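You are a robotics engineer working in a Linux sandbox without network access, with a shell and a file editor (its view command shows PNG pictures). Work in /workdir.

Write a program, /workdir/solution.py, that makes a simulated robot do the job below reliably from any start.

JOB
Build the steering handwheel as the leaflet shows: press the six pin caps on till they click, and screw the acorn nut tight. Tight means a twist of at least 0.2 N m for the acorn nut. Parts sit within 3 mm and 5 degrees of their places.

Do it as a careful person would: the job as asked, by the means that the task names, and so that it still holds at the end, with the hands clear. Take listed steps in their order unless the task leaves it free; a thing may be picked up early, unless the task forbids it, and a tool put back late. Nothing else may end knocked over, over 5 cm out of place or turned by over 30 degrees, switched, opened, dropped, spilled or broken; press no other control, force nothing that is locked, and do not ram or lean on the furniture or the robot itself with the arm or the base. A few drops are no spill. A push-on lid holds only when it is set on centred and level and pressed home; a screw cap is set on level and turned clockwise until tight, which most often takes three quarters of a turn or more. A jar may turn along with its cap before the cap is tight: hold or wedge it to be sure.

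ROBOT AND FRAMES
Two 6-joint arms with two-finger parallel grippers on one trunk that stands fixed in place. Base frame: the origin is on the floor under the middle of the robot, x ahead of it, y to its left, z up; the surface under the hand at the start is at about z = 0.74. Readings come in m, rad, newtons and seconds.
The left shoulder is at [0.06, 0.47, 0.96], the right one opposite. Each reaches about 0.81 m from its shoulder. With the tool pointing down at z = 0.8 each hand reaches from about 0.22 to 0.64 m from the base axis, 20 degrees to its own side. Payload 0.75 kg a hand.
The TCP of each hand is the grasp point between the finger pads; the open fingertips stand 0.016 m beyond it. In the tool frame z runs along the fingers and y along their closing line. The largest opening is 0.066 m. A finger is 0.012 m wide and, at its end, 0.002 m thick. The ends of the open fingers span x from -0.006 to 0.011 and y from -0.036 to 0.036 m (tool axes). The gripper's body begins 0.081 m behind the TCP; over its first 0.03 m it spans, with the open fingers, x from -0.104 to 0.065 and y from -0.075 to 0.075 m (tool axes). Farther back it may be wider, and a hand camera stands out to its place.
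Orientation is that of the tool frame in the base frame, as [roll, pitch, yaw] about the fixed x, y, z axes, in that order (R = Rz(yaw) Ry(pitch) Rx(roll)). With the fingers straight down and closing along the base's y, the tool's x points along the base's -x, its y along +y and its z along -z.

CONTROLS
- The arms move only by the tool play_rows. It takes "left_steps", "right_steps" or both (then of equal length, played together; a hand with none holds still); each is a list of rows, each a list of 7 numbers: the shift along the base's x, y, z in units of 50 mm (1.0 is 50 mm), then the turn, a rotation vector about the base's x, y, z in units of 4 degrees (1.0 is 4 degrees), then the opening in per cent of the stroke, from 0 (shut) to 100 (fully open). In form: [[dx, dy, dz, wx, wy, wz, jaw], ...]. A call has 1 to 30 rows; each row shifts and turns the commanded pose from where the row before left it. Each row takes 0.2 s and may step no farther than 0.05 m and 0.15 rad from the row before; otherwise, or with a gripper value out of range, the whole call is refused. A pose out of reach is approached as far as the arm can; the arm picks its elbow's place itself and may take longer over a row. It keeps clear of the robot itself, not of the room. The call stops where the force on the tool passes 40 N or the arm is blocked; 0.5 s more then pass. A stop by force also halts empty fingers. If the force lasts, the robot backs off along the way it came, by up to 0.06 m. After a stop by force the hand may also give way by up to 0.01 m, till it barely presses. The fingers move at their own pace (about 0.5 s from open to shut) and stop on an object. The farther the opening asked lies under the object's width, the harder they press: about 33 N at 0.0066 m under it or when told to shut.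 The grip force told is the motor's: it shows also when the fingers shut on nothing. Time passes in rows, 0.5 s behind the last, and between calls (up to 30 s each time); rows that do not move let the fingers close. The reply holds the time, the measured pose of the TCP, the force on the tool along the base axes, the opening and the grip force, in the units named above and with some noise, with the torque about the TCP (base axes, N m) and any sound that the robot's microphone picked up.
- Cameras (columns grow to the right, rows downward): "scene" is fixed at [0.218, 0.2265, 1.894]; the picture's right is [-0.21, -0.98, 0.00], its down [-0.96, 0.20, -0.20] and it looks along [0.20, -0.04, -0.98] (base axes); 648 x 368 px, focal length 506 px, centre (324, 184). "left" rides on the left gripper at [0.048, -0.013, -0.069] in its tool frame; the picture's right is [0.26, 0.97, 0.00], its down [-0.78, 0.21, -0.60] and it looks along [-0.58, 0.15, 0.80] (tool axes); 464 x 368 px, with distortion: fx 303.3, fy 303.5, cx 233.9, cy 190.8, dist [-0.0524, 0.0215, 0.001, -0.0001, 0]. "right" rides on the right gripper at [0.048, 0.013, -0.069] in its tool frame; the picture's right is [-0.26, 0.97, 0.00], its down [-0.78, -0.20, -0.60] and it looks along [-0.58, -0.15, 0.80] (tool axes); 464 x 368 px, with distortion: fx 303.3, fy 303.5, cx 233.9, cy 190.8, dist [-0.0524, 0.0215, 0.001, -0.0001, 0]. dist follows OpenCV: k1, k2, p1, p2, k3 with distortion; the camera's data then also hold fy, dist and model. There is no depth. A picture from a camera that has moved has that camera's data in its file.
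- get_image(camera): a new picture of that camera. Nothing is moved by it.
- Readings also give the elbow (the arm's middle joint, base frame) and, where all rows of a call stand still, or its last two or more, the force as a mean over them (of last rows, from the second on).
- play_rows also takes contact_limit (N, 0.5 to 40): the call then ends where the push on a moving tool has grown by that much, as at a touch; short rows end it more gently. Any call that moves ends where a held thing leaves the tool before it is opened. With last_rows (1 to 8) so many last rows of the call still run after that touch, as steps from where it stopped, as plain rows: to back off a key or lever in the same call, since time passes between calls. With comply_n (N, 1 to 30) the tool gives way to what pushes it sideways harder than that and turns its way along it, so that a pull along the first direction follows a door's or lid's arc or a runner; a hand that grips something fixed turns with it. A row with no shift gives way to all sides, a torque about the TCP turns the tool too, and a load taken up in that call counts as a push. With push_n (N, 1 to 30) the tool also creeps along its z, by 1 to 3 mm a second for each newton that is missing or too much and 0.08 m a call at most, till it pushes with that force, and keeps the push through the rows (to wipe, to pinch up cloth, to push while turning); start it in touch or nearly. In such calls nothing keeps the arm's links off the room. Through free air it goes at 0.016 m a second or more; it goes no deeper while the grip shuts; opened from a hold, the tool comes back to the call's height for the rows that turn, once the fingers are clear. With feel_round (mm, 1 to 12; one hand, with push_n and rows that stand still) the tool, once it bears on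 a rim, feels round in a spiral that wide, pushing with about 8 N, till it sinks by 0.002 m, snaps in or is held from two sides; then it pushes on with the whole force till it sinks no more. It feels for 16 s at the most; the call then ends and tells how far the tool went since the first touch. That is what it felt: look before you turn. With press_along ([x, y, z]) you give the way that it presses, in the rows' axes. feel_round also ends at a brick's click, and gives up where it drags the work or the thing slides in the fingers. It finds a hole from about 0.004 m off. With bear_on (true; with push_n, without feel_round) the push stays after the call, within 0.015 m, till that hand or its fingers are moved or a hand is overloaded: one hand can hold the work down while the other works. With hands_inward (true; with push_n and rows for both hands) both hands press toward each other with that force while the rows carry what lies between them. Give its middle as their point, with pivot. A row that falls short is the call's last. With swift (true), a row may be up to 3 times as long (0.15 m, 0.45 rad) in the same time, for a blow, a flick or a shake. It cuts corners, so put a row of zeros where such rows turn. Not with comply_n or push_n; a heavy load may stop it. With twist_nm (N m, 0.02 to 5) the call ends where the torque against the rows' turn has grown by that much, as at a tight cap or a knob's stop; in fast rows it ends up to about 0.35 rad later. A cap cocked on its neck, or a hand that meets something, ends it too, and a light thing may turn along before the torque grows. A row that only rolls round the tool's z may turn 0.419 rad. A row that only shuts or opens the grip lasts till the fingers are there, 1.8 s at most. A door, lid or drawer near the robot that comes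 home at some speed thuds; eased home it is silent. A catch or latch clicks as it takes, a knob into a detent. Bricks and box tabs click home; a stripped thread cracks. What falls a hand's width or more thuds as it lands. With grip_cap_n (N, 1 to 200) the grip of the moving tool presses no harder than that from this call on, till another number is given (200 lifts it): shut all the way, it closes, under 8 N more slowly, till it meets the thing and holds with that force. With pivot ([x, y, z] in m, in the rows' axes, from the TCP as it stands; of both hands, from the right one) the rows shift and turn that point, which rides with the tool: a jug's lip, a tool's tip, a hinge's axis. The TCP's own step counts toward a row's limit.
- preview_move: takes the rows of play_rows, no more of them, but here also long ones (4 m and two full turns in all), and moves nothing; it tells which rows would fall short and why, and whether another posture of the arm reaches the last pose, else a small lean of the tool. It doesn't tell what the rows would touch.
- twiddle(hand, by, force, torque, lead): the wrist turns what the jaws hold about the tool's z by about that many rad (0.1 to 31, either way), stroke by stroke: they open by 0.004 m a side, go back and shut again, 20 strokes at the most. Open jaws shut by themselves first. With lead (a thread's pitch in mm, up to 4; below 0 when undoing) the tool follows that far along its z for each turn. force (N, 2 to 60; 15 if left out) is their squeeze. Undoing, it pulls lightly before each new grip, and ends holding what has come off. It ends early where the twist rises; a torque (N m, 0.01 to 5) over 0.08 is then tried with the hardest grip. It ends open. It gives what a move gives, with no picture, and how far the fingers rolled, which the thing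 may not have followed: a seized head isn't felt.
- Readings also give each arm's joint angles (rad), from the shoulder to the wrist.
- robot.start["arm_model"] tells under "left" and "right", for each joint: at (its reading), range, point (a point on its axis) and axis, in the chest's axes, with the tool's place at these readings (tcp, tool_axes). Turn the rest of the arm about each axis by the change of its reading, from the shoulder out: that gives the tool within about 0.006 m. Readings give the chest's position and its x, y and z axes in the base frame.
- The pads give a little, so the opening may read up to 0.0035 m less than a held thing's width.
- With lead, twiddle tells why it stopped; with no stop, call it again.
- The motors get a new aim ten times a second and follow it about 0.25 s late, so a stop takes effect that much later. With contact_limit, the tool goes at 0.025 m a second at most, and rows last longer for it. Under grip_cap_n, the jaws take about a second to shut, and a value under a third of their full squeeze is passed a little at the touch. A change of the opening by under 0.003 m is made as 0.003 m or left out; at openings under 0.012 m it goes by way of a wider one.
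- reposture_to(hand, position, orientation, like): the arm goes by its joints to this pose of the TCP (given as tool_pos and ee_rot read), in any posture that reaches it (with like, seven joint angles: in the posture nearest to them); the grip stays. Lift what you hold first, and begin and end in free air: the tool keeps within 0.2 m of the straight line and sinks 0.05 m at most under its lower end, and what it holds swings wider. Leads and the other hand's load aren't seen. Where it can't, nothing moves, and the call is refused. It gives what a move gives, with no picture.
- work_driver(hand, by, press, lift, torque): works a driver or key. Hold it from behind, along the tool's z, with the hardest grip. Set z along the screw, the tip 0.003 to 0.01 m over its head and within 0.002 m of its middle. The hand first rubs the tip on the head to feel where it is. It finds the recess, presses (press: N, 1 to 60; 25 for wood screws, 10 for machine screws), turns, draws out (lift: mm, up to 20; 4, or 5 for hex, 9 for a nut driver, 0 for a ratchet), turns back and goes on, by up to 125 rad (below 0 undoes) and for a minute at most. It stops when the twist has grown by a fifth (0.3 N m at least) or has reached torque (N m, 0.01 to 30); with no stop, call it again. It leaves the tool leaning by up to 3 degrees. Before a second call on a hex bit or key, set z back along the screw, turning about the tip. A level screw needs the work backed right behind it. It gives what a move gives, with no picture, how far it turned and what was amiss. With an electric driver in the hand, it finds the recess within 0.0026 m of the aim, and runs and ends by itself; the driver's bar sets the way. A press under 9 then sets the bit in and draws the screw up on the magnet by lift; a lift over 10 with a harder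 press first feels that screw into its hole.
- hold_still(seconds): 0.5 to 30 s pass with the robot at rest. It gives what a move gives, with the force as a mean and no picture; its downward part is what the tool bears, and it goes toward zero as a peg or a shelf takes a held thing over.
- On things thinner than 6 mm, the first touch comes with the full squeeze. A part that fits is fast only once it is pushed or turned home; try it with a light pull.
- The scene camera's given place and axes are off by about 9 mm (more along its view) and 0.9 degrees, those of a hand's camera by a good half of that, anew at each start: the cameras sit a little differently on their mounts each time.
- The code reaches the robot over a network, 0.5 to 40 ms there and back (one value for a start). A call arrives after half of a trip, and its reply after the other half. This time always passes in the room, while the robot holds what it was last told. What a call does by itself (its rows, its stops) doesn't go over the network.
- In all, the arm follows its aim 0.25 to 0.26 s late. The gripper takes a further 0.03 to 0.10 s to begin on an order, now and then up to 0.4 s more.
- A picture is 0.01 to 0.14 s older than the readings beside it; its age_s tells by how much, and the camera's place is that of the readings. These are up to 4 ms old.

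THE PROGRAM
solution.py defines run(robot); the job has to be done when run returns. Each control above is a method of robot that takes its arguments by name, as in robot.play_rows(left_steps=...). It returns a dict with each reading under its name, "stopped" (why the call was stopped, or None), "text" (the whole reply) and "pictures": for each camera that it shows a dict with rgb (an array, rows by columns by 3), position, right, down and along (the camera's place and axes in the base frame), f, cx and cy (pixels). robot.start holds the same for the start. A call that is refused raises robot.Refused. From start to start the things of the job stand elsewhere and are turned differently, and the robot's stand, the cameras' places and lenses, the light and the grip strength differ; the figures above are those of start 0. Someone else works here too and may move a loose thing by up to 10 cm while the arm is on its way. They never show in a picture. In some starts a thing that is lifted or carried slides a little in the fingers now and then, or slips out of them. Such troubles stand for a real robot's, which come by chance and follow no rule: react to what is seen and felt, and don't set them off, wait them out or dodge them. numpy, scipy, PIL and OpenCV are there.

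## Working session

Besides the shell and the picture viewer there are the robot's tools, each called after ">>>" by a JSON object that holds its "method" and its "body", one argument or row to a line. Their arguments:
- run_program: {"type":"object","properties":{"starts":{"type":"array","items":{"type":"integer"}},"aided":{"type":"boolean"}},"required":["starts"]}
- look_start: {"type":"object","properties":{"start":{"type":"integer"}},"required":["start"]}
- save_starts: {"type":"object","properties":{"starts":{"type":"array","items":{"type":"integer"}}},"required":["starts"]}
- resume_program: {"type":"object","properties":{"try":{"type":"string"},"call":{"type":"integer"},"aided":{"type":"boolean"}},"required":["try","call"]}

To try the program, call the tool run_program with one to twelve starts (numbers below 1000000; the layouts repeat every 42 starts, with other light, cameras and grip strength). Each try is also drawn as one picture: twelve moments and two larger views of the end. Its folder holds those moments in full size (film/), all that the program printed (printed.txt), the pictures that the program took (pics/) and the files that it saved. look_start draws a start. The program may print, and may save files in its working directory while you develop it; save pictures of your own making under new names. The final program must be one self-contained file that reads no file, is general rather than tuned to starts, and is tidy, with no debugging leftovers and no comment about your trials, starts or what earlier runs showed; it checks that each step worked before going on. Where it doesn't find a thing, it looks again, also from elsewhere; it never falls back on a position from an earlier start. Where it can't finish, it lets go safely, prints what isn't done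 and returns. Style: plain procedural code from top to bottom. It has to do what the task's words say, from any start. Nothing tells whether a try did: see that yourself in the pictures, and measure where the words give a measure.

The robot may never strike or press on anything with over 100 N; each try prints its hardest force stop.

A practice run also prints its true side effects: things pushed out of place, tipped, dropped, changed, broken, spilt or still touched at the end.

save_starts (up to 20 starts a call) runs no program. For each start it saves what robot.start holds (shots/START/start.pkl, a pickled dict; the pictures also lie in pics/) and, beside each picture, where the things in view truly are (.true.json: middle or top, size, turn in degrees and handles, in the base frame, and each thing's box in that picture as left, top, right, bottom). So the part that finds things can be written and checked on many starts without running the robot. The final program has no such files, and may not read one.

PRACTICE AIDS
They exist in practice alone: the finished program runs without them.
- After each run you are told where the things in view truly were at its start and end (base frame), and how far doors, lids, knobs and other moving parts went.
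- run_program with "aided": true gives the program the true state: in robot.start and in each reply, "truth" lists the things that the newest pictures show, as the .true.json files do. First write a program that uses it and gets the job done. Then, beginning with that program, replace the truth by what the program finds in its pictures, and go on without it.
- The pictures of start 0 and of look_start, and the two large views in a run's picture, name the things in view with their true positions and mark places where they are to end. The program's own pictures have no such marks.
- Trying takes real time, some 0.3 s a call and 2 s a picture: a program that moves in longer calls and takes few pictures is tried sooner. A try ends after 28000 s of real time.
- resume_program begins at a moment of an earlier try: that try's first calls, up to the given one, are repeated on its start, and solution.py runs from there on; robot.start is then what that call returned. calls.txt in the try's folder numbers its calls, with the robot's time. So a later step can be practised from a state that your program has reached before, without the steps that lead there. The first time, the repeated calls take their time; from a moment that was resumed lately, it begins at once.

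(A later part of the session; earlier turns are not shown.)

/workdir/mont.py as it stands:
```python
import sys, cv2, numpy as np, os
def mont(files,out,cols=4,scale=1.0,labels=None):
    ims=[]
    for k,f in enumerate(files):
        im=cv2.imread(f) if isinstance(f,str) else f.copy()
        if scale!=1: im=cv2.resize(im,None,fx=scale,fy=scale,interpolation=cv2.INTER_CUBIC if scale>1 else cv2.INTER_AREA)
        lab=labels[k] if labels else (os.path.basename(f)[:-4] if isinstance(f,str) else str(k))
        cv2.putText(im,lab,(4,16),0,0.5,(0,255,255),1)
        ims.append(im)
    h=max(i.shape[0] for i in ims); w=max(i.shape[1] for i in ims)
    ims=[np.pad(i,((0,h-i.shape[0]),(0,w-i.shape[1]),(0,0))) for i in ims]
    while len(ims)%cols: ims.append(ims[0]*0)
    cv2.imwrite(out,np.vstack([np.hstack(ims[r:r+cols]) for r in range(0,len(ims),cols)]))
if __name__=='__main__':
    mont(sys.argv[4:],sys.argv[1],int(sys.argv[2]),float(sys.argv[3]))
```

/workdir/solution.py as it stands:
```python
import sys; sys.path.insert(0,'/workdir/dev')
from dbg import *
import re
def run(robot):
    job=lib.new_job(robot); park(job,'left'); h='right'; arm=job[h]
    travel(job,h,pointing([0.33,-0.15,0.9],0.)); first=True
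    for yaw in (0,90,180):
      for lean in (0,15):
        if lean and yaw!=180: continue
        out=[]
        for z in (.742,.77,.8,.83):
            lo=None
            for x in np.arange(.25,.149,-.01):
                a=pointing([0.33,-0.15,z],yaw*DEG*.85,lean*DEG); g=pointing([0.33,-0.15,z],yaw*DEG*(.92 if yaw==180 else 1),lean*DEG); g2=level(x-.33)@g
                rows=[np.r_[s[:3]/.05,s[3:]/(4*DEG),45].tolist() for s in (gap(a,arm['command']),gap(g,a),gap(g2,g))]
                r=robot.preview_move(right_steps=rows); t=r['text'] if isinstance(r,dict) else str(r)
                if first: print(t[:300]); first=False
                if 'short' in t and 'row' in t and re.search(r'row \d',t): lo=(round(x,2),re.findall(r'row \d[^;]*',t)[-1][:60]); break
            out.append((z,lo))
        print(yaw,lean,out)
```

```bash
cd /workdir; wc -l dev/src/*.py; cat dev/build.py; cat dev/full.py; cat dev/dbg.py; ls runs | tail -5
```

```text
   44 dev/src/00_head.py
   82 dev/src/10_geometry.py
  242 dev/src/20_arm.py
  220 dev/src/30_shapes.py
  179 dev/src/40_vision.py
   84 dev/src/50_colour.py
   85 dev/src/52_room.py
  148 dev/src/55_calibration.py
  149 dev/src/57_tracking.py
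  162 dev/src/60_survey.py
  148 dev/src/70_handling.py
  166 dev/src/75_wheel.py
  224 dev/src/80_fitting.py
   62 dev/src/90_run.py
 1995 total
import glob, sys
src=''.join(open(f).read() for f in sorted(glob.glob('/workdir/dev/src/*.py')))
open('/workdir/dev/lib.py','w').write(src)
if len(sys.argv)>1:
    if sys.argv[1]=='final': open('/workdir/solution.py','w').write(src)
    else: open('/workdir/solution.py','w').write("import sys; sys.path.insert(0,'/workdir/dev')\n"+open(sys.argv[1]).read())
print(len(src.splitlines()),'lines')
from dbg import *
import traceback
def run(robot):
    import shutil; shutil.copy(lib.__file__,'lib_used.py'); robot=Logged(robot); spy(); trace(); f=lib.fit_part; p=lib.prepare; box={}
    def fit_part(job,kind,slots):
        save(job,'job_%d.pkl'%robot.n); robot.note('MARK',robot.n,kind,list(slots)); r=f(job,kind,slots); robot.note('fit_part',kind,r); box['s']=box.get('s','')+(kind[0] if r else kind[0].upper()+'!'); return r
    def prepare(job): box['job']=job; return p(job)
    lib.fit_part=fit_part; lib.prepare=prepare
    try: lib.run(robot)
    except Exception: print(traceback.format_exc()[-600:])
    print(box.get('s')); save(box['job'],'job_end.pkl')
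    if robot.truth: pickle.dump(robot.get_image(camera='scene')['truth'],open('end.pkl','wb'))
"""debug helpers"""
import sys; sys.path[:0]=['/workdir/dev','/workdir']
import lib, pickle, numpy as np, cv2
from lib import *
from mont import mont
np.set_printoptions(suppress=True,linewidth=200,precision=2)
def mm(v): return np.r_[np.array(v[:3])*1e3,np.degrees(v[3:])]
def overlay(view,group,others=(),zoom=True,n=368):
    e=visible_edges(view,group,others); uv=project(view,placed(inverse(view['pose'])@group[0]['pose'],e[:,:3]))
    im=np.clip(view['image'][:,:,::-1],0,255).astype(np.uint8); M=np.eye(3)[:2]; size=im.shape[1::-1]
    if zoom and len(uv):
        lo,hi=uv.min(0),uv.max(0); c=(lo+hi)/2; r=min(max((hi-lo).max()*.6,25),230); s=n/2/r
        M=np.array([[s,0,n/2-s*c[0]],[0,s,n/2-s*c[1]]]); size=(n,n)
    im=cv2.warpAffine(im,M,size,flags=cv2.INTER_CUBIC)
    for u in uv: cv2.circle(im,tuple(np.round(M@np.r_[u,1]).astype(int)),0 if M[0,0]<1.5 else 1,(0,255,0),-1)
    return im
def picture(view):
    im=np.clip(view['image'][:,:,::-1],0,255).astype(np.uint8).copy()
    cv2.drawContours(im,cv2.findContours(view['open'],cv2.RETR_LIST,cv2.CHAIN_APPROX_NONE)[0],-1,(255,0,255),1)
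    return im
class Fake:
    def get_image(s,camera): return {'pictures':{camera:s.pic}}
def truth_pose(t):
    yaw=np.radians(t['yaw']); T=level(*t['centre'][:2],t['foot_top_z'][0],yaw)
    return T@level(0.0077) if t['name']=='wheel spoke' else T
def save(job,name):
    pickle.dump({k:v for k,v in job.items() if k!='robot'},open(name,'wb'))
def restore(robot,name):
    job=pickle.load(open(name,'rb')); job['robot']=robot; take_readings(job,robot.start); return job
def truth(job,cam='scene'):
    return job['robot'].get_image(camera=cam)['truth']
def say(job,h,goal,tag=''):
    r=job['reply']; print(tag,'err',mm(gap(tool_pose(job[h]),goal)),'F',r.get(h+'_mean force',r[h+'_ft_force']),'w',r[h+'_width'],r['stopped'] or '',r.get('sound',''))
KIND={'wheel spoke':'spoke','pin cap':'cap','acorn nut':'nut','hub plate':'plate','face ring':'ring'}
def cheat(job,tr):
    job['frame']={'kind':'frame','pose':job['places'][-1].copy()}
    job['things']=[{'kind':KIND[t['name']],'pose':truth_pose(t),'seat':None,'fallen':False} for t in tr if t['name'] in KIND]
FITS=[]; VIEWS=[]; KEEP=[]
def spy():
    f0=lib.fit_edges; f1=lib.fit
    def fe(view,expected,edges,spread):
        r=f0(view,expected,edges,spread)
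        if sys._getframe(1).f_code.co_name!="fit": note(view,expected,edges,r,sys._getframe(1).f_code.co_name)
        return r
    def ff(view,group,spread,others=()):
        r=f1(view,group,spread,others)
        if sys._getframe(2).f_code.co_name=="spot_parts": return r
        sh=r['pose']@inverse(group[0]['pose'])
        note(view,group[0]['pose'],visible_edges(view,[{**t,'pose':sh@t['pose']} for t in group],others),r,sys._getframe(1).f_code.co_name+' '+group[0]['kind']); return r
    def note(view,expected,e,r,name):
        uv=project(view,placed(inverse(view['pose'])@r['pose'],e[:,:3])); im=np.clip(view['image'][:,:,::-1],0,255).astype(np.uint8).copy()
        ok=refine(view,inverse(view['pose'])@r['pose'],e,np.full(6,1e-7),np.zeros(6),(2,))[2] if len(e) else []
        for u,k in zip(uv,ok): cv2.circle(im,tuple(np.round(u).astype(int)),0,(0,255,0) if k else (255,0,255),-1)
        VIEWS.append((name,view,expected,e,r)) if KEEP else 0
        d=mm(untwist(inverse(expected)@r['pose']))
        cv2.putText(im,'%d %s %s q%.2f n%d'%(len(FITS),name,view['hand'][0],r['share'],r['matched']),(3,348),0,.45,(0,255,255)); cv2.putText(im,' '.join('%.1f'%x for x in d),(3,364),0,.45,(0,255,255))
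        import os; os.makedirs('fits',exist_ok=True); cv2.imwrite('fits/%03d.png'%len(FITS),im); FITS.append((name,r['share'],r['matched'],d))
    lib.fit_edges=fe; lib.fit=ff; lib.SPY=True
import os, time as _time
class Logged:
    """wraps the robot: log.txt with one line a call, replies kept for replay"""
    def __init__(s,robot): s.r=robot; s.start=robot.start; s.Refused=robot.Refused; s.n=0; s.f=open('log.txt','w'); s.rec=open('rec.pkl','wb'); pickle.dump(robot.start,s.rec); s.truth=robot.start.get('truth')
    def note(s,*a): print('    ',*a,file=s.f,flush=True)
    def __getattr__(s,name):
        def call(**k):
            st=[]; f=sys._getframe(1)
            while f and f.f_code.co_filename.endswith('lib.py') or f and f.f_code.co_name in('run',) : st.append(f.f_code.co_name); f=f.f_back
            st='>'.join(x for x in st[::-1] if x not in('run','play','look','<genexpr>','<listcomp>'))
            r=getattr(s.r,name)(**k); s.n+=1; pickle.dump((name,r),s.rec); s.rec.flush(); s.truth=r.get('truth') or s.truth
            h=k.get('hand') or k.get('camera') or ('left' if 'left_steps' in k else 'right'); line='%d %.0fs %s %s %s'%(s.n,r.get('time',0),name[:4],h[0],st)
            if name!='get_image':
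                line+=' p%s F%s w%.1f'%(np.round(np.array(r[h+'_tool_pos'])*1e3).astype(int),np.round(r[h+'_ft_force']).astype(int),r[h+'_width']*1e3)
                extra=[l for l in r['text'].split('\n') if not l.startswith(('left_','right_','time','chest'))]
                if r['stopped']: line+=' STOP '+str(r['stopped'])[:150]
                if r.get('heard'): line+=' HEARD '+str(r['heard'])
                if name!='play_rows' or 'push_n' in k: line+=' | '+' / '.join(extra)[:400]
            print(line,file=s.f,flush=True); return r
        return call
class Replay:
    class Refused(Exception): pass
    def __init__(s,folder):
        s.f=open(folder+'/rec.pkl','rb'); s.start=pickle.load(s.f); s.n=0; s.truth=s.start.get('truth'); s.hook=None
    def note(s,*a): pass
    def __getattr__(s,name):
        def call(**k):
            n,r=pickle.load(s.f); s.n+=1; s.truth=r.get('truth') or s.truth
            assert n==name,(s.n,n,name)
            if s.hook: s.hook(s.n)
            return r
        return call
def draw(job,s=330):
    im=np.full((int(.7*s),int(1.5*s),3),235,np.uint8); P=lambda p:(int((.75-p[1])*s),int((.85-p[0])*s))
    def discs(d,c,t=1):
        for x in d: cv2.circle(im,P(x),int(x[2]*s),c,t)
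    if 'edges' in job: n,r,l=job['edges']; cv2.rectangle(im,P((n,r)),P((1,l)),(90,90,90))
    cv2.polylines(im,[np.array([P(p) for p in zip(job['back'],ACROSS)])],False,(200,0,200))
    for h in HANDS: discs([np.r_[job[h]['shoulder'][:2],HANDY]],(200,200,120))
    if 'stations' in job: discs(wheel_room(job,2)[[0,5,-1]],(0,160,0))
    for t in everything(job): discs(footprint(t),(0,0,255) if 'stations' in job and t.get('seat',0) is None and (blocking(job,t) or remote(job,t)) else (0,0,0),1 if t['kind'] in('frame','ring','nut') else -1)
    return im
def true_of(job,thing):
    tr=[t for t in job['robot'].truth or [] if KIND.get(t['name'],t['name'].split()[-1])==thing['kind']]
    c=placed(thing['pose'],np.array([-.0077*(thing['kind']=='spoke'),0,BOUNDS[thing['kind']][2]/2]))
    if not tr: return 'no truth'
    t=min(tr,key=lambda t:np.linalg.norm(np.array(t['centre'])-c)); per={'spoke':360,'cap':1e-9,'plate':1e-9}.get(thing['kind'],60)
    return 'true-est %s yaw %.0f tilt %s'%(np.round((np.array(t['centre'])-c)*1e3).astype(int),wrapped(t['yaw']-np.degrees(yaw_of(thing['pose'])),per),t['tilt'])
def trace():
    import functools
    def wrap(name,after):
        f=getattr(lib,name)
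        def g(job,*a,**k):
            r=f(job,*a,**k)
            try: s=after(job,r,*a,**k)
            except Exception as e: s='trace error %r'%e
            job['robot'].note(name,s); return r
        setattr(lib,name,g)
    last=lambda:'#%d q%.2f n%d d%s'%(len(FITS)-1,*FITS[-1][1:3],FITS[-1][3].round(1)) if FITS else ''
    wrap('track',lambda job,r,v,t,*a:'%s %s %s %s'%(t['kind'],r,last(),true_of(job,t)))
    wrap('track_wheel',lambda job,r,*a:'%s %s %s'%(r,last(),true_of(job,job['frame'])))
    wrap('track_held',lambda job,r,v,h,*a:'%s %s %s'%(r,last(),true_of(job,job[h]['held'])))
    wrap('confirm',lambda job,r,t:'%s %s fallen %s %s %s'%(t['kind'],r,t['fallen'],[round(f[1],2) for f in FITS[-13:]] if t['kind'] in('cap','nut') else last(),true_of(job,t)))
    wrap('pick',lambda job,r,w:'%s %s %s cost %.1f lean %.0f'%(w['thing']['kind'],w['hand'],r,w['cost'],np.degrees(np.arccos(-w['approach'][2,2].clip(-1,1)))))
    wrap('descend',lambda job,r,h,g,*a:'%s F%.0f'%(mm(gap(tool_pose(job[h]),g))[[0,1,2,5]].round(1),job['reply'][h+'_ft_force'][2]))
    wrap('seat_error',lambda job,r,v,t:'%s %s %s'%(t['kind'],None if r is None else mm(r).round(1),last()))
    for n in ('thread_on','shift_wheel','make_room','search','find_wheel','survey','calibrate_arms','relocate','press_home','tighten','screw_down','close_on','on_seat'): wrap(n,lambda job,r,*a:str(r))
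    wrap('best_stroke',lambda job,r,ch:'%s share %.2f of %s'%(r[0],r[2],mm(ch).round()))
def mark(job,tag):
    n=job['robot'].n; save(job,'job_%s.pkl'%tag); print('mark',tag,n,'t=%.0f'%job['reply']['time'],flush=True); job['robot'].note('MARK',tag,n)

def replay(folder,probe):
    """runs a probe offline on recorded replies, in /tmp/replay"""
    import importlib,shutil; shutil.rmtree('/tmp/replay',ignore_errors=True); os.makedirs('/tmp/replay'); os.chdir('/tmp/replay')
    try: importlib.import_module(probe).run(Replay(folder))
    except (EOFError,AssertionError) as e: print('replay ended',repr(e))

def resume(robot,run,n):
    import glob
    d=glob.glob('/workdir/runs/%s_start%s'%tuple(run.split(':')))[0]; job=pickle.load(open(d+'/job_%s.pkl'%n,'rb')); robot=Logged(robot); robot.n=n; job['robot']=robot; spy(); trace()
    job.setdefault('last seen',None); [job[h].setdefault('unloaded',np.inf) for h in HANDS]
    for t in job['things']: t.setdefault('fallen',False)
    if 'left_tool_pos' in robot.start: take_readings(job,robot.start)
    return job
def brief(job,kinds):
    return [(t['centre'],t['yaw'],t['tilt']) for t in job['robot'].get_image(camera='scene')['truth'] if KIND.get(t['name'],t['name'][6:]) in kinds]
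032_start55
032_start56
032_start57
032_start58
033_start58
```

```bash
cd /workdir; cat dev/src/00_head.py dev/src/10_geometry.py dev/src/20_arm.py
```

```text
"""Builds the steering handwheel: spokes, face ring, pin caps, hub plate and acorn nut.

The hand cameras find the parts by fitting their outlines. Views of the wheel frame also
calibrate the arms, whose readings are off by some degrees. Poses are 4 x 4 matrices,
lengths are in metres, and the state of the work is kept in the dict `job`.
"""
import itertools

import cv2
import numpy as np
from scipy.spatial.transform import Rotation

HANDS = ("left", "right")
TABLE = 0.74
DEG = np.pi / 180
SIXTH = np.pi / 3

# The parts. Heights count from a part's underside.
RIM_IN, RIM_OUT, RIM_TOP = 0.0923, 0.125, 0.0256
SLOT_HALF, SLOT_FLOOR = 0.0096, 0.008
PIN_CIRCLE, PIN_RADIUS, PIN_TOP = 0.1088, 0.003, 0.0432
HUB_RADIUS, BOSS_RADIUS, STUD_RADIUS, STUD_TOP = 0.04, 0.016, 0.005, 0.0535
RIB_HALF, RIB_TOP = 0.0046, 0.0064
SPOKE_SIDE, HOLE_RADIUS = 0.0177, 0.0036
SPOKE_FOOT, SPOKE_BLOCK, SPOKE_END = (-0.091, -0.0668), (-0.0195, 0.0195), 0.076
RING_HEIGHT, STRIPES = 0.008, ((0.0952, 0.0978), (0.1197, 0.1224))
REST_HEIGHT, REST_RADIUS = 0.014, 0.128
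PLATE_FLANGE, PLATE_HEIGHT, PLATE_HOLE = 0.004, 0.016, 0.0057
CAP_RADIUS, CAP_WALL, CAP_DOME, CAP_HEIGHT = 0.008, 0.0088, 0.0078, 0.0165
NUT_FLAT, NUT_WALL, NUT_DOME, NUT_HEIGHT = 0.013, 0.0142, 0.01235, 0.0265

# The robot.
JOINTS = [0, 1, 3, 4, 5, 6]
STROKE = 0.066
TIP = np.array([0.0036, 0.0, 0.015])
TOOL_LENGTH, WRIST_REACH, FULL_REACH, UPRIGHT_REACH = 0.2, 0.595, 0.604, 0.57
JOINT_MARGIN = np.array([4, 1.2, 4, 4, 4, 9])[:, None] * DEG * [1, -1]
SLACK = np.array([0.1, 0.8, 0.1, 0.12, 0.1, 0.15]) * DEG
STIFFNESS = np.array([43.0, 265.0, 227.0, 10.0, 37.0, 10.0])

# The room. The tool swings round only between NEAR and FAR: on one side is the robot's own
# deck, and on the other the leaflets' stands may begin at BACK and rise with STAND_SLOPE.
DECK_FRONT, DECK_TOP, NEAR, FAR = 0.193, 0.835, 0.31, 0.45
BACK, STAND_SLOPE, STAND_HEIGHT = 0.565, 0.22, 0.29


# ---------------------------------------------------------------- geometry

def pose(rotation, position):
    matrix = np.eye(4)
    matrix[:3, :3], matrix[:3, 3] = rotation, position
    return matrix


def inverse(matrix):
    return pose(matrix[:3, :3].T, -matrix[:3, :3].T @ matrix[:3, 3])


def rotation(vector):
    return cv2.Rodrigues(np.array(vector, float))[0]


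def rotation_vector(matrix):
    skew = (matrix - matrix.T)[[2, 0, 1], [1, 2, 0]] / 2
    sine = np.linalg.norm(skew)
    return skew * np.arctan2(sine, (np.trace(matrix) - 1) / 2) / max(sine, 1e-15)


def nearest_rotation(columns):
    left, _, right = np.linalg.svd(np.array(columns, float).T)
    return left @ right


def twist(vector):
    """The pose made of a shift and a rotation vector."""
    return pose(rotation(vector[3:]), vector[:3])


def untwist(matrix):
    return np.r_[matrix[:3, 3], rotation_vector(matrix[:3, :3])]


def level(x=0.0, y=0.0, z=0.0, yaw=0.0):
    return twist([x, y, z, 0, 0, yaw])


def yaw_of(matrix):
    return np.arctan2(matrix[1, 0], matrix[0, 0])


def wrapped(angle, period=2 * np.pi):
    return (angle + period / 2) % period - period / 2


def heading(angle):
    return np.array([np.cos(angle), np.sin(angle)])


def bearing(vector):
    return np.arctan2(vector[1], vector[0])


def placed(matrix, points):
    return points @ matrix[:3, :3].T + matrix[:3, 3]


def gap(goal, start):
    """The shift and turn, in the base's axes, that lead from one pose to another."""
    return np.r_[goal[:3, 3] - start[:3, 3], rotation_vector(goal[:3, :3] @ start[:3, :3].T)]


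def displaced(matrix, step):
    return pose(rotation(step[3:]) @ matrix[:3, :3], matrix[:3, 3] + step[:3])


def raised(matrix, height):
    return level(z=height) @ matrix


def pointing(tip, yaw, lean=0.0):
    """The tool pose with the fingertips at tip and the camera looking toward yaw.

    With lean, the wrist lies back from the tips and the fingers slant toward yaw.
    """
    axes = rotation([0, 0, yaw]) @ rotation([0, -lean, 0]) @ np.diag([-1.0, 1.0, -1.0])
    return pose(axes, np.array(tip) - axes @ TIP)


# ---------------------------------------------------------------- arms

def new_arm(start, hand):
    """The model and state of an arm. Its true joint angles are its readings plus "bias"."""
    model, chest = start["arm_model"][hand], np.array(start["chest position"])
    axes = np.array(model["axis"])[JOINTS]
    points = np.array(model["point"])[JOINTS] + chest
    home = pose(nearest_rotation(model["tool_axes"]), np.array(model["tcp"]) + chest)
    angles = np.array(model["at"])[JOINTS]
    given = inverse(home) @ camera_pose(start["pictures"][hand])
    # The wrist is kept bent, away from where it would flip over.
    limits = np.array(model["range"])[JOINTS]
    limits[3], limits[4, 0] = (-75 * DEG, 75 * DEG), 8 * DEG
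    return {"axes": axes / np.linalg.norm(axes, axis=1)[:, None], "points": points,
            "home": home, "home_angles": angles, "limits": limits,
            "shoulder": points[1], "angles": angles, "bias": np.zeros(6),
            "given_mount": given, "mount": given, "pictures": 1,
            "command": home, "droop": np.zeros(6), "slack": np.zeros(6), "unloaded": np.inf,
            "jaw": STROKE, "width": STROKE, "held": None}


def forward(arm, angles):
    """The tool's pose at these joint angles, and its Jacobian."""
    chain, axes, points = np.eye(4), [], []
    for axis, point, turn in zip(arm["axes"], arm["points"], angles - arm["home_angles"]):
        axes.append(chain[:3, :3] @ axis)
        points.append(placed(chain, point))
        turned = rotation(axis * turn)
        chain = chain @ pose(turned, point - turned @ point)
    tool = chain @ arm["home"]
    return tool, np.vstack([np.cross(axes, tool[:3, 3] - np.array(points)).T, np.array(axes).T])


def joint_angles(arm, goal, seed=None):
    """The joint angles, elbow up, that bring the tool to a pose, drawn back if it is too far."""
    beyond = max(0.0, 1 - FULL_REACH / stretch(arm, goal))
    goal = level(*beyond * (arm["shoulder"] - wrist_of(goal))) @ goal
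    if seed is None:
        out = bearing(wrist_of(goal) - arm["shoulder"])
        side = np.sign(arm["axes"][0, 2])
        seed = np.array([side * out, 0.4, 1.2, 0.0, 1.4, side * wrapped(out - bearing(-goal[:2, 0]))])
    angles, weights = seed.copy(), np.array([1, 1, 1, 0.2, 0.2, 0.2])
    for _ in range(30):
        tool, jacobian = forward(arm, angles)
        error, jacobian = gap(goal, tool) * weights, jacobian * weights[:, None]
        if np.linalg.norm(error) < 1e-5:
            break
        step = np.linalg.solve(jacobian.T @ jacobian + 1e-6 * np.eye(6), jacobian.T @ error)
        angles += step * min(1, 0.4 / np.abs(step).max())
        angles[2] = max(angles[2], 0.22)
    return angles


def wrist_of(tool):
    return tool[:3, 3] - TOOL_LENGTH * tool[:3, 2]


def stretch(arm, tool):
    return np.linalg.norm(wrist_of(tool) - arm["shoulder"])


def reaches(arm, tool):
    if not 0.16 < stretch(arm, tool) < WRIST_REACH:
        return False
    angles = joint_angles(arm, tool)
    in_range = np.clip(angles - arm["bias"], *(arm["limits"] + JOINT_MARGIN).T) + arm["bias"]
    return np.linalg.norm(gap(tool, forward(arm, in_range)[0])) < 1e-3


def tool_pose(arm):
    """Where the tool truly is."""
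    return forward(arm, arm["angles"] + arm["bias"])[0]


def take_readings(job, reply):
    job["reply"] = reply
    job["heard"] += reply.get("heard") or ""
    for hand in HANDS:
        arm = job[hand]
        roll, pitch, yaw = reply[hand + "_ee_rot"]
        axes = rotation([0, 0, yaw]) @ rotation([0, pitch, 0]) @ rotation([roll, 0, 0])
        seed = np.array(reply[hand + "_joint angles"])[JOINTS]
        arm["angles"] = joint_angles(arm, pose(axes, reply[hand + "_tool_pos"]), seed)
        arm["width"] = reply[hand + "_width"]


def note_droop(arm):
    """Notes how far the command lies from where the tool has come to rest in free air."""
    arm["droop"] = gap(arm["command"], forward(arm, arm["angles"] + SLACK * arm["slack"])[0])


def forget_command(arm):
    """After a stop, or a move of the robot's own, the command is taken to be where the tool is."""
    arm["command"], arm["droop"], arm["slack"] = forward(arm, arm["angles"])[0], np.zeros(6), np.zeros(6)


def play(job, hand, commands, pause=0, **options):
    """Sends commanded poses as rows, then still rows. Returns why it stopped, or None."""
    arm, steps = job[hand], []
    for command in commands:
        step = gap(command, arm["command"])
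        count = int(max(np.linalg.norm(step[:3]) / 0.049, np.linalg.norm(step[3:]) / 0.147)) + 1
        steps += [step / count] * count
        arm["command"] = command
    steps += [np.zeros(6)] * pause
    jaw = float(np.clip(100 * arm["jaw"] / STROKE, 0, 100))
    rows = [np.r_[step[:3] / 0.05, step[3:] / (4 * DEG), jaw].tolist() for step in steps]
    for first in range(0, len(rows), 30):
        reply = job["robot"].play_rows(**{hand + "_steps": rows[first:first + 30]}, **options)
        take_readings(job, reply)
        if reply["stopped"] or "out of reach" in reply["text"]:
            forget_command(arm)
            return reply["stopped"] or "out of reach"
    return None


def move(job, hand, *goals, step=0.03, free=True, lifted=None):
    """Moves the tool straight to each true pose in turn, taking up the slack of the joints.

    A move that may touch something is not free. The function lifted sets the height on the way.
    """
    arm = job[hand]
    angles, commands, arm["unloaded"] = arm["angles"], [], np.inf
    limits = (arm["limits"] + JOINT_MARGIN / 2).T
    for goal in goals:
        first, last = angles, np.clip(joint_angles(arm, goal) - arm["bias"], *limits)
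        start, end = (forward(arm, read + arm["bias"])[0][:3, 3] for read in (first, last))
        count = int(max(np.linalg.norm(end - start) / step, np.abs(last - first).max() / 0.12)) + 1
        for share in np.arange(1, count + 1) / count:
            between = first + share * (last - first) + arm["bias"]
            target = pose(forward(arm, between)[0][:3, :3], start + share * (end - start))
            following = np.clip(joint_angles(arm, lifted(target) if lifted else target, between) - arm["bias"], *limits)
            arm["slack"] = np.clip(arm["slack"] + (following - angles) / (0.04 * DEG), -1, 1)
            angles = following
            commands.append(displaced(forward(arm, angles + SLACK * arm["slack"])[0], arm["droop"]))
    stopped = play(job, hand, commands)
    if free and not stopped:
        note_droop(arm)
    return stopped


def push(job, hand, goal, *forces):
    """Commands the soft joints as far beyond a pose as they need to push down there with each force in turn."""
    arm = job[hand]
    angles = joint_angles(arm, goal, arm["angles"] + arm["bias"]) - arm["bias"]
    bend = -forward(arm, angles)[1][2] / STIFFNESS
    commands = [forward(arm, angles + SLACK * arm["slack"] + force * bend)[0] for force in forces]
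    return play(job, hand, [displaced(command, arm["droop"]) for command in commands], pause=2)


def descend(job, hand, goal, stride=0.003, force=5.0):
    """Comes down to a pose step by step till it is there or meets a force. Returns how far short it stays.

    The joints' friction lets small errors be taken out only on the way. Steps that turn the tool
    are less exact, so only a marked error of its yaw is corrected.
    """
    arm = job[hand]
    for _ in range(16):
        error = gap(goal, tool_pose(arm))
        if error[2] > -0.001:
            break
        drop, turn = min(-error[2], max(stride, -error[2] / 2)), error[5] * (abs(error[5]) > 0.3 * DEG)
        stopped = play(job, hand, [displaced(arm["command"], np.r_[0.7 * error[:2], -drop, 0, 0, turn])])
        load = job["reply"][hand + "_ft_force"][2]
        arm["unloaded"] = min(arm["unloaded"], load)
        if stopped or load > arm["unloaded"] + force:
            break
        if load < arm["unloaded"] + 3:
            note_droop(arm)
    return gap(tool_pose(arm), goal)[2]


def set_jaw(job, hand, opening, **options):
    job[hand]["jaw"] = opening
    play(job, hand, [], pause=3, **options)
    return job[hand]["width"]


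def tip_of(tool):
    return placed(tool, TIP)


def lean_of(tool):
    return np.arccos(np.clip(-tool[2, 2], -1, 1))


def facing(tool):
    return bearing(-tool[:2, 0])


def drawn_in(tool):
    """The nearest pose in which the tool has room to swing round."""
    upright = pointing(tip_of(tool), facing(tool))
    tool = displaced(upright, gap(tool, upright) * min(1.0, 20 * DEG / (lean_of(tool) + 1e-9)))
    return level(x=np.clip(tool[0, 3], NEAR, FAR) - tool[0, 3]) @ tool


def passing_height(job, hand, tool):
    """The fingertips' height at which a held part passes closely over whatever lies near it."""
    thing = {**job[hand]["held"], "pose": tool @ job[hand]["hold"]}
    tops = [below["pose"][2, 3] + BOUNDS[below["kind"]][2]
            - 0.6 * max(0.0, apart(footprint(below), footprint(thing)) - 0.035) for below in everything(job)]
    floor = TABLE + REST_HEIGHT * (apart(job["rest"], footprint(thing)) < 0.035)
    return max(tops + [floor]) + 0.025 + max(0.0, tip_of(tool)[2] - thing["pose"][2, 3])


def travel(job, hand, goal, height=0.075):
    """Goes to a pose clear of the things on the table, the deck and the stands. Returns whether it got there."""
    arm = job[hand]

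    def lifted(tool):
        if arm["held"] and lean_of(tool) < 12 * DEG:
            return raised(tool, passing_height(job, hand, tool) + extra - tip_of(tool)[2])
        return raised(tool, max(0.0, TABLE + height + extra - tip_of(tool)[2]))

    for extra in (0.0, 0.04, 0.08):
        start = tool_pose(arm)
        way = np.linalg.norm(gap(goal, start) * [1, 1, 0, 0.1, 0.1, 0.1])
        corners = [drawn_in(tool) for tool in (start, goal) if way > 0.08 and not NEAR < tool[0, 3] < FAR]
        route = [lifted(tool) for tool in [start] + corners + [goal]]
        stopped = way > 0.02 and (route[0][2, 3] > start[2, 3] + 0.004 and move(job, hand, route[0], step=0.035)
                                  or move(job, hand, *route[1:], step=0.035, lifted=lifted))
        if not stopped and (way <= 0.02 or abs(route[-1][2, 3] - goal[2, 3]) > 0.001):
            stopped = move(job, hand, goal)
        if arm["held"] and not holding(job, hand):
            return False
        if not stopped and np.linalg.norm(gap(goal, tool_pose(arm)) * [1, 1, 1, 0.1, 0.1, 0.1]) < 0.03:
            return True
    return False


def park(job, hand):
    """Takes a hand out of the other's way."""
    tip = job[hand]["shoulder"] * [1, 0.9, 0] + [0.24, 0, TABLE + 0.24]
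    if np.linalg.norm(tip_of(tool_pose(job[hand])) - tip) > 0.04:
        travel(job, hand, pointing(tip, 0.0), 0.1)


def other(hand):
    return HANDS[1 - HANDS.index(hand)]
```

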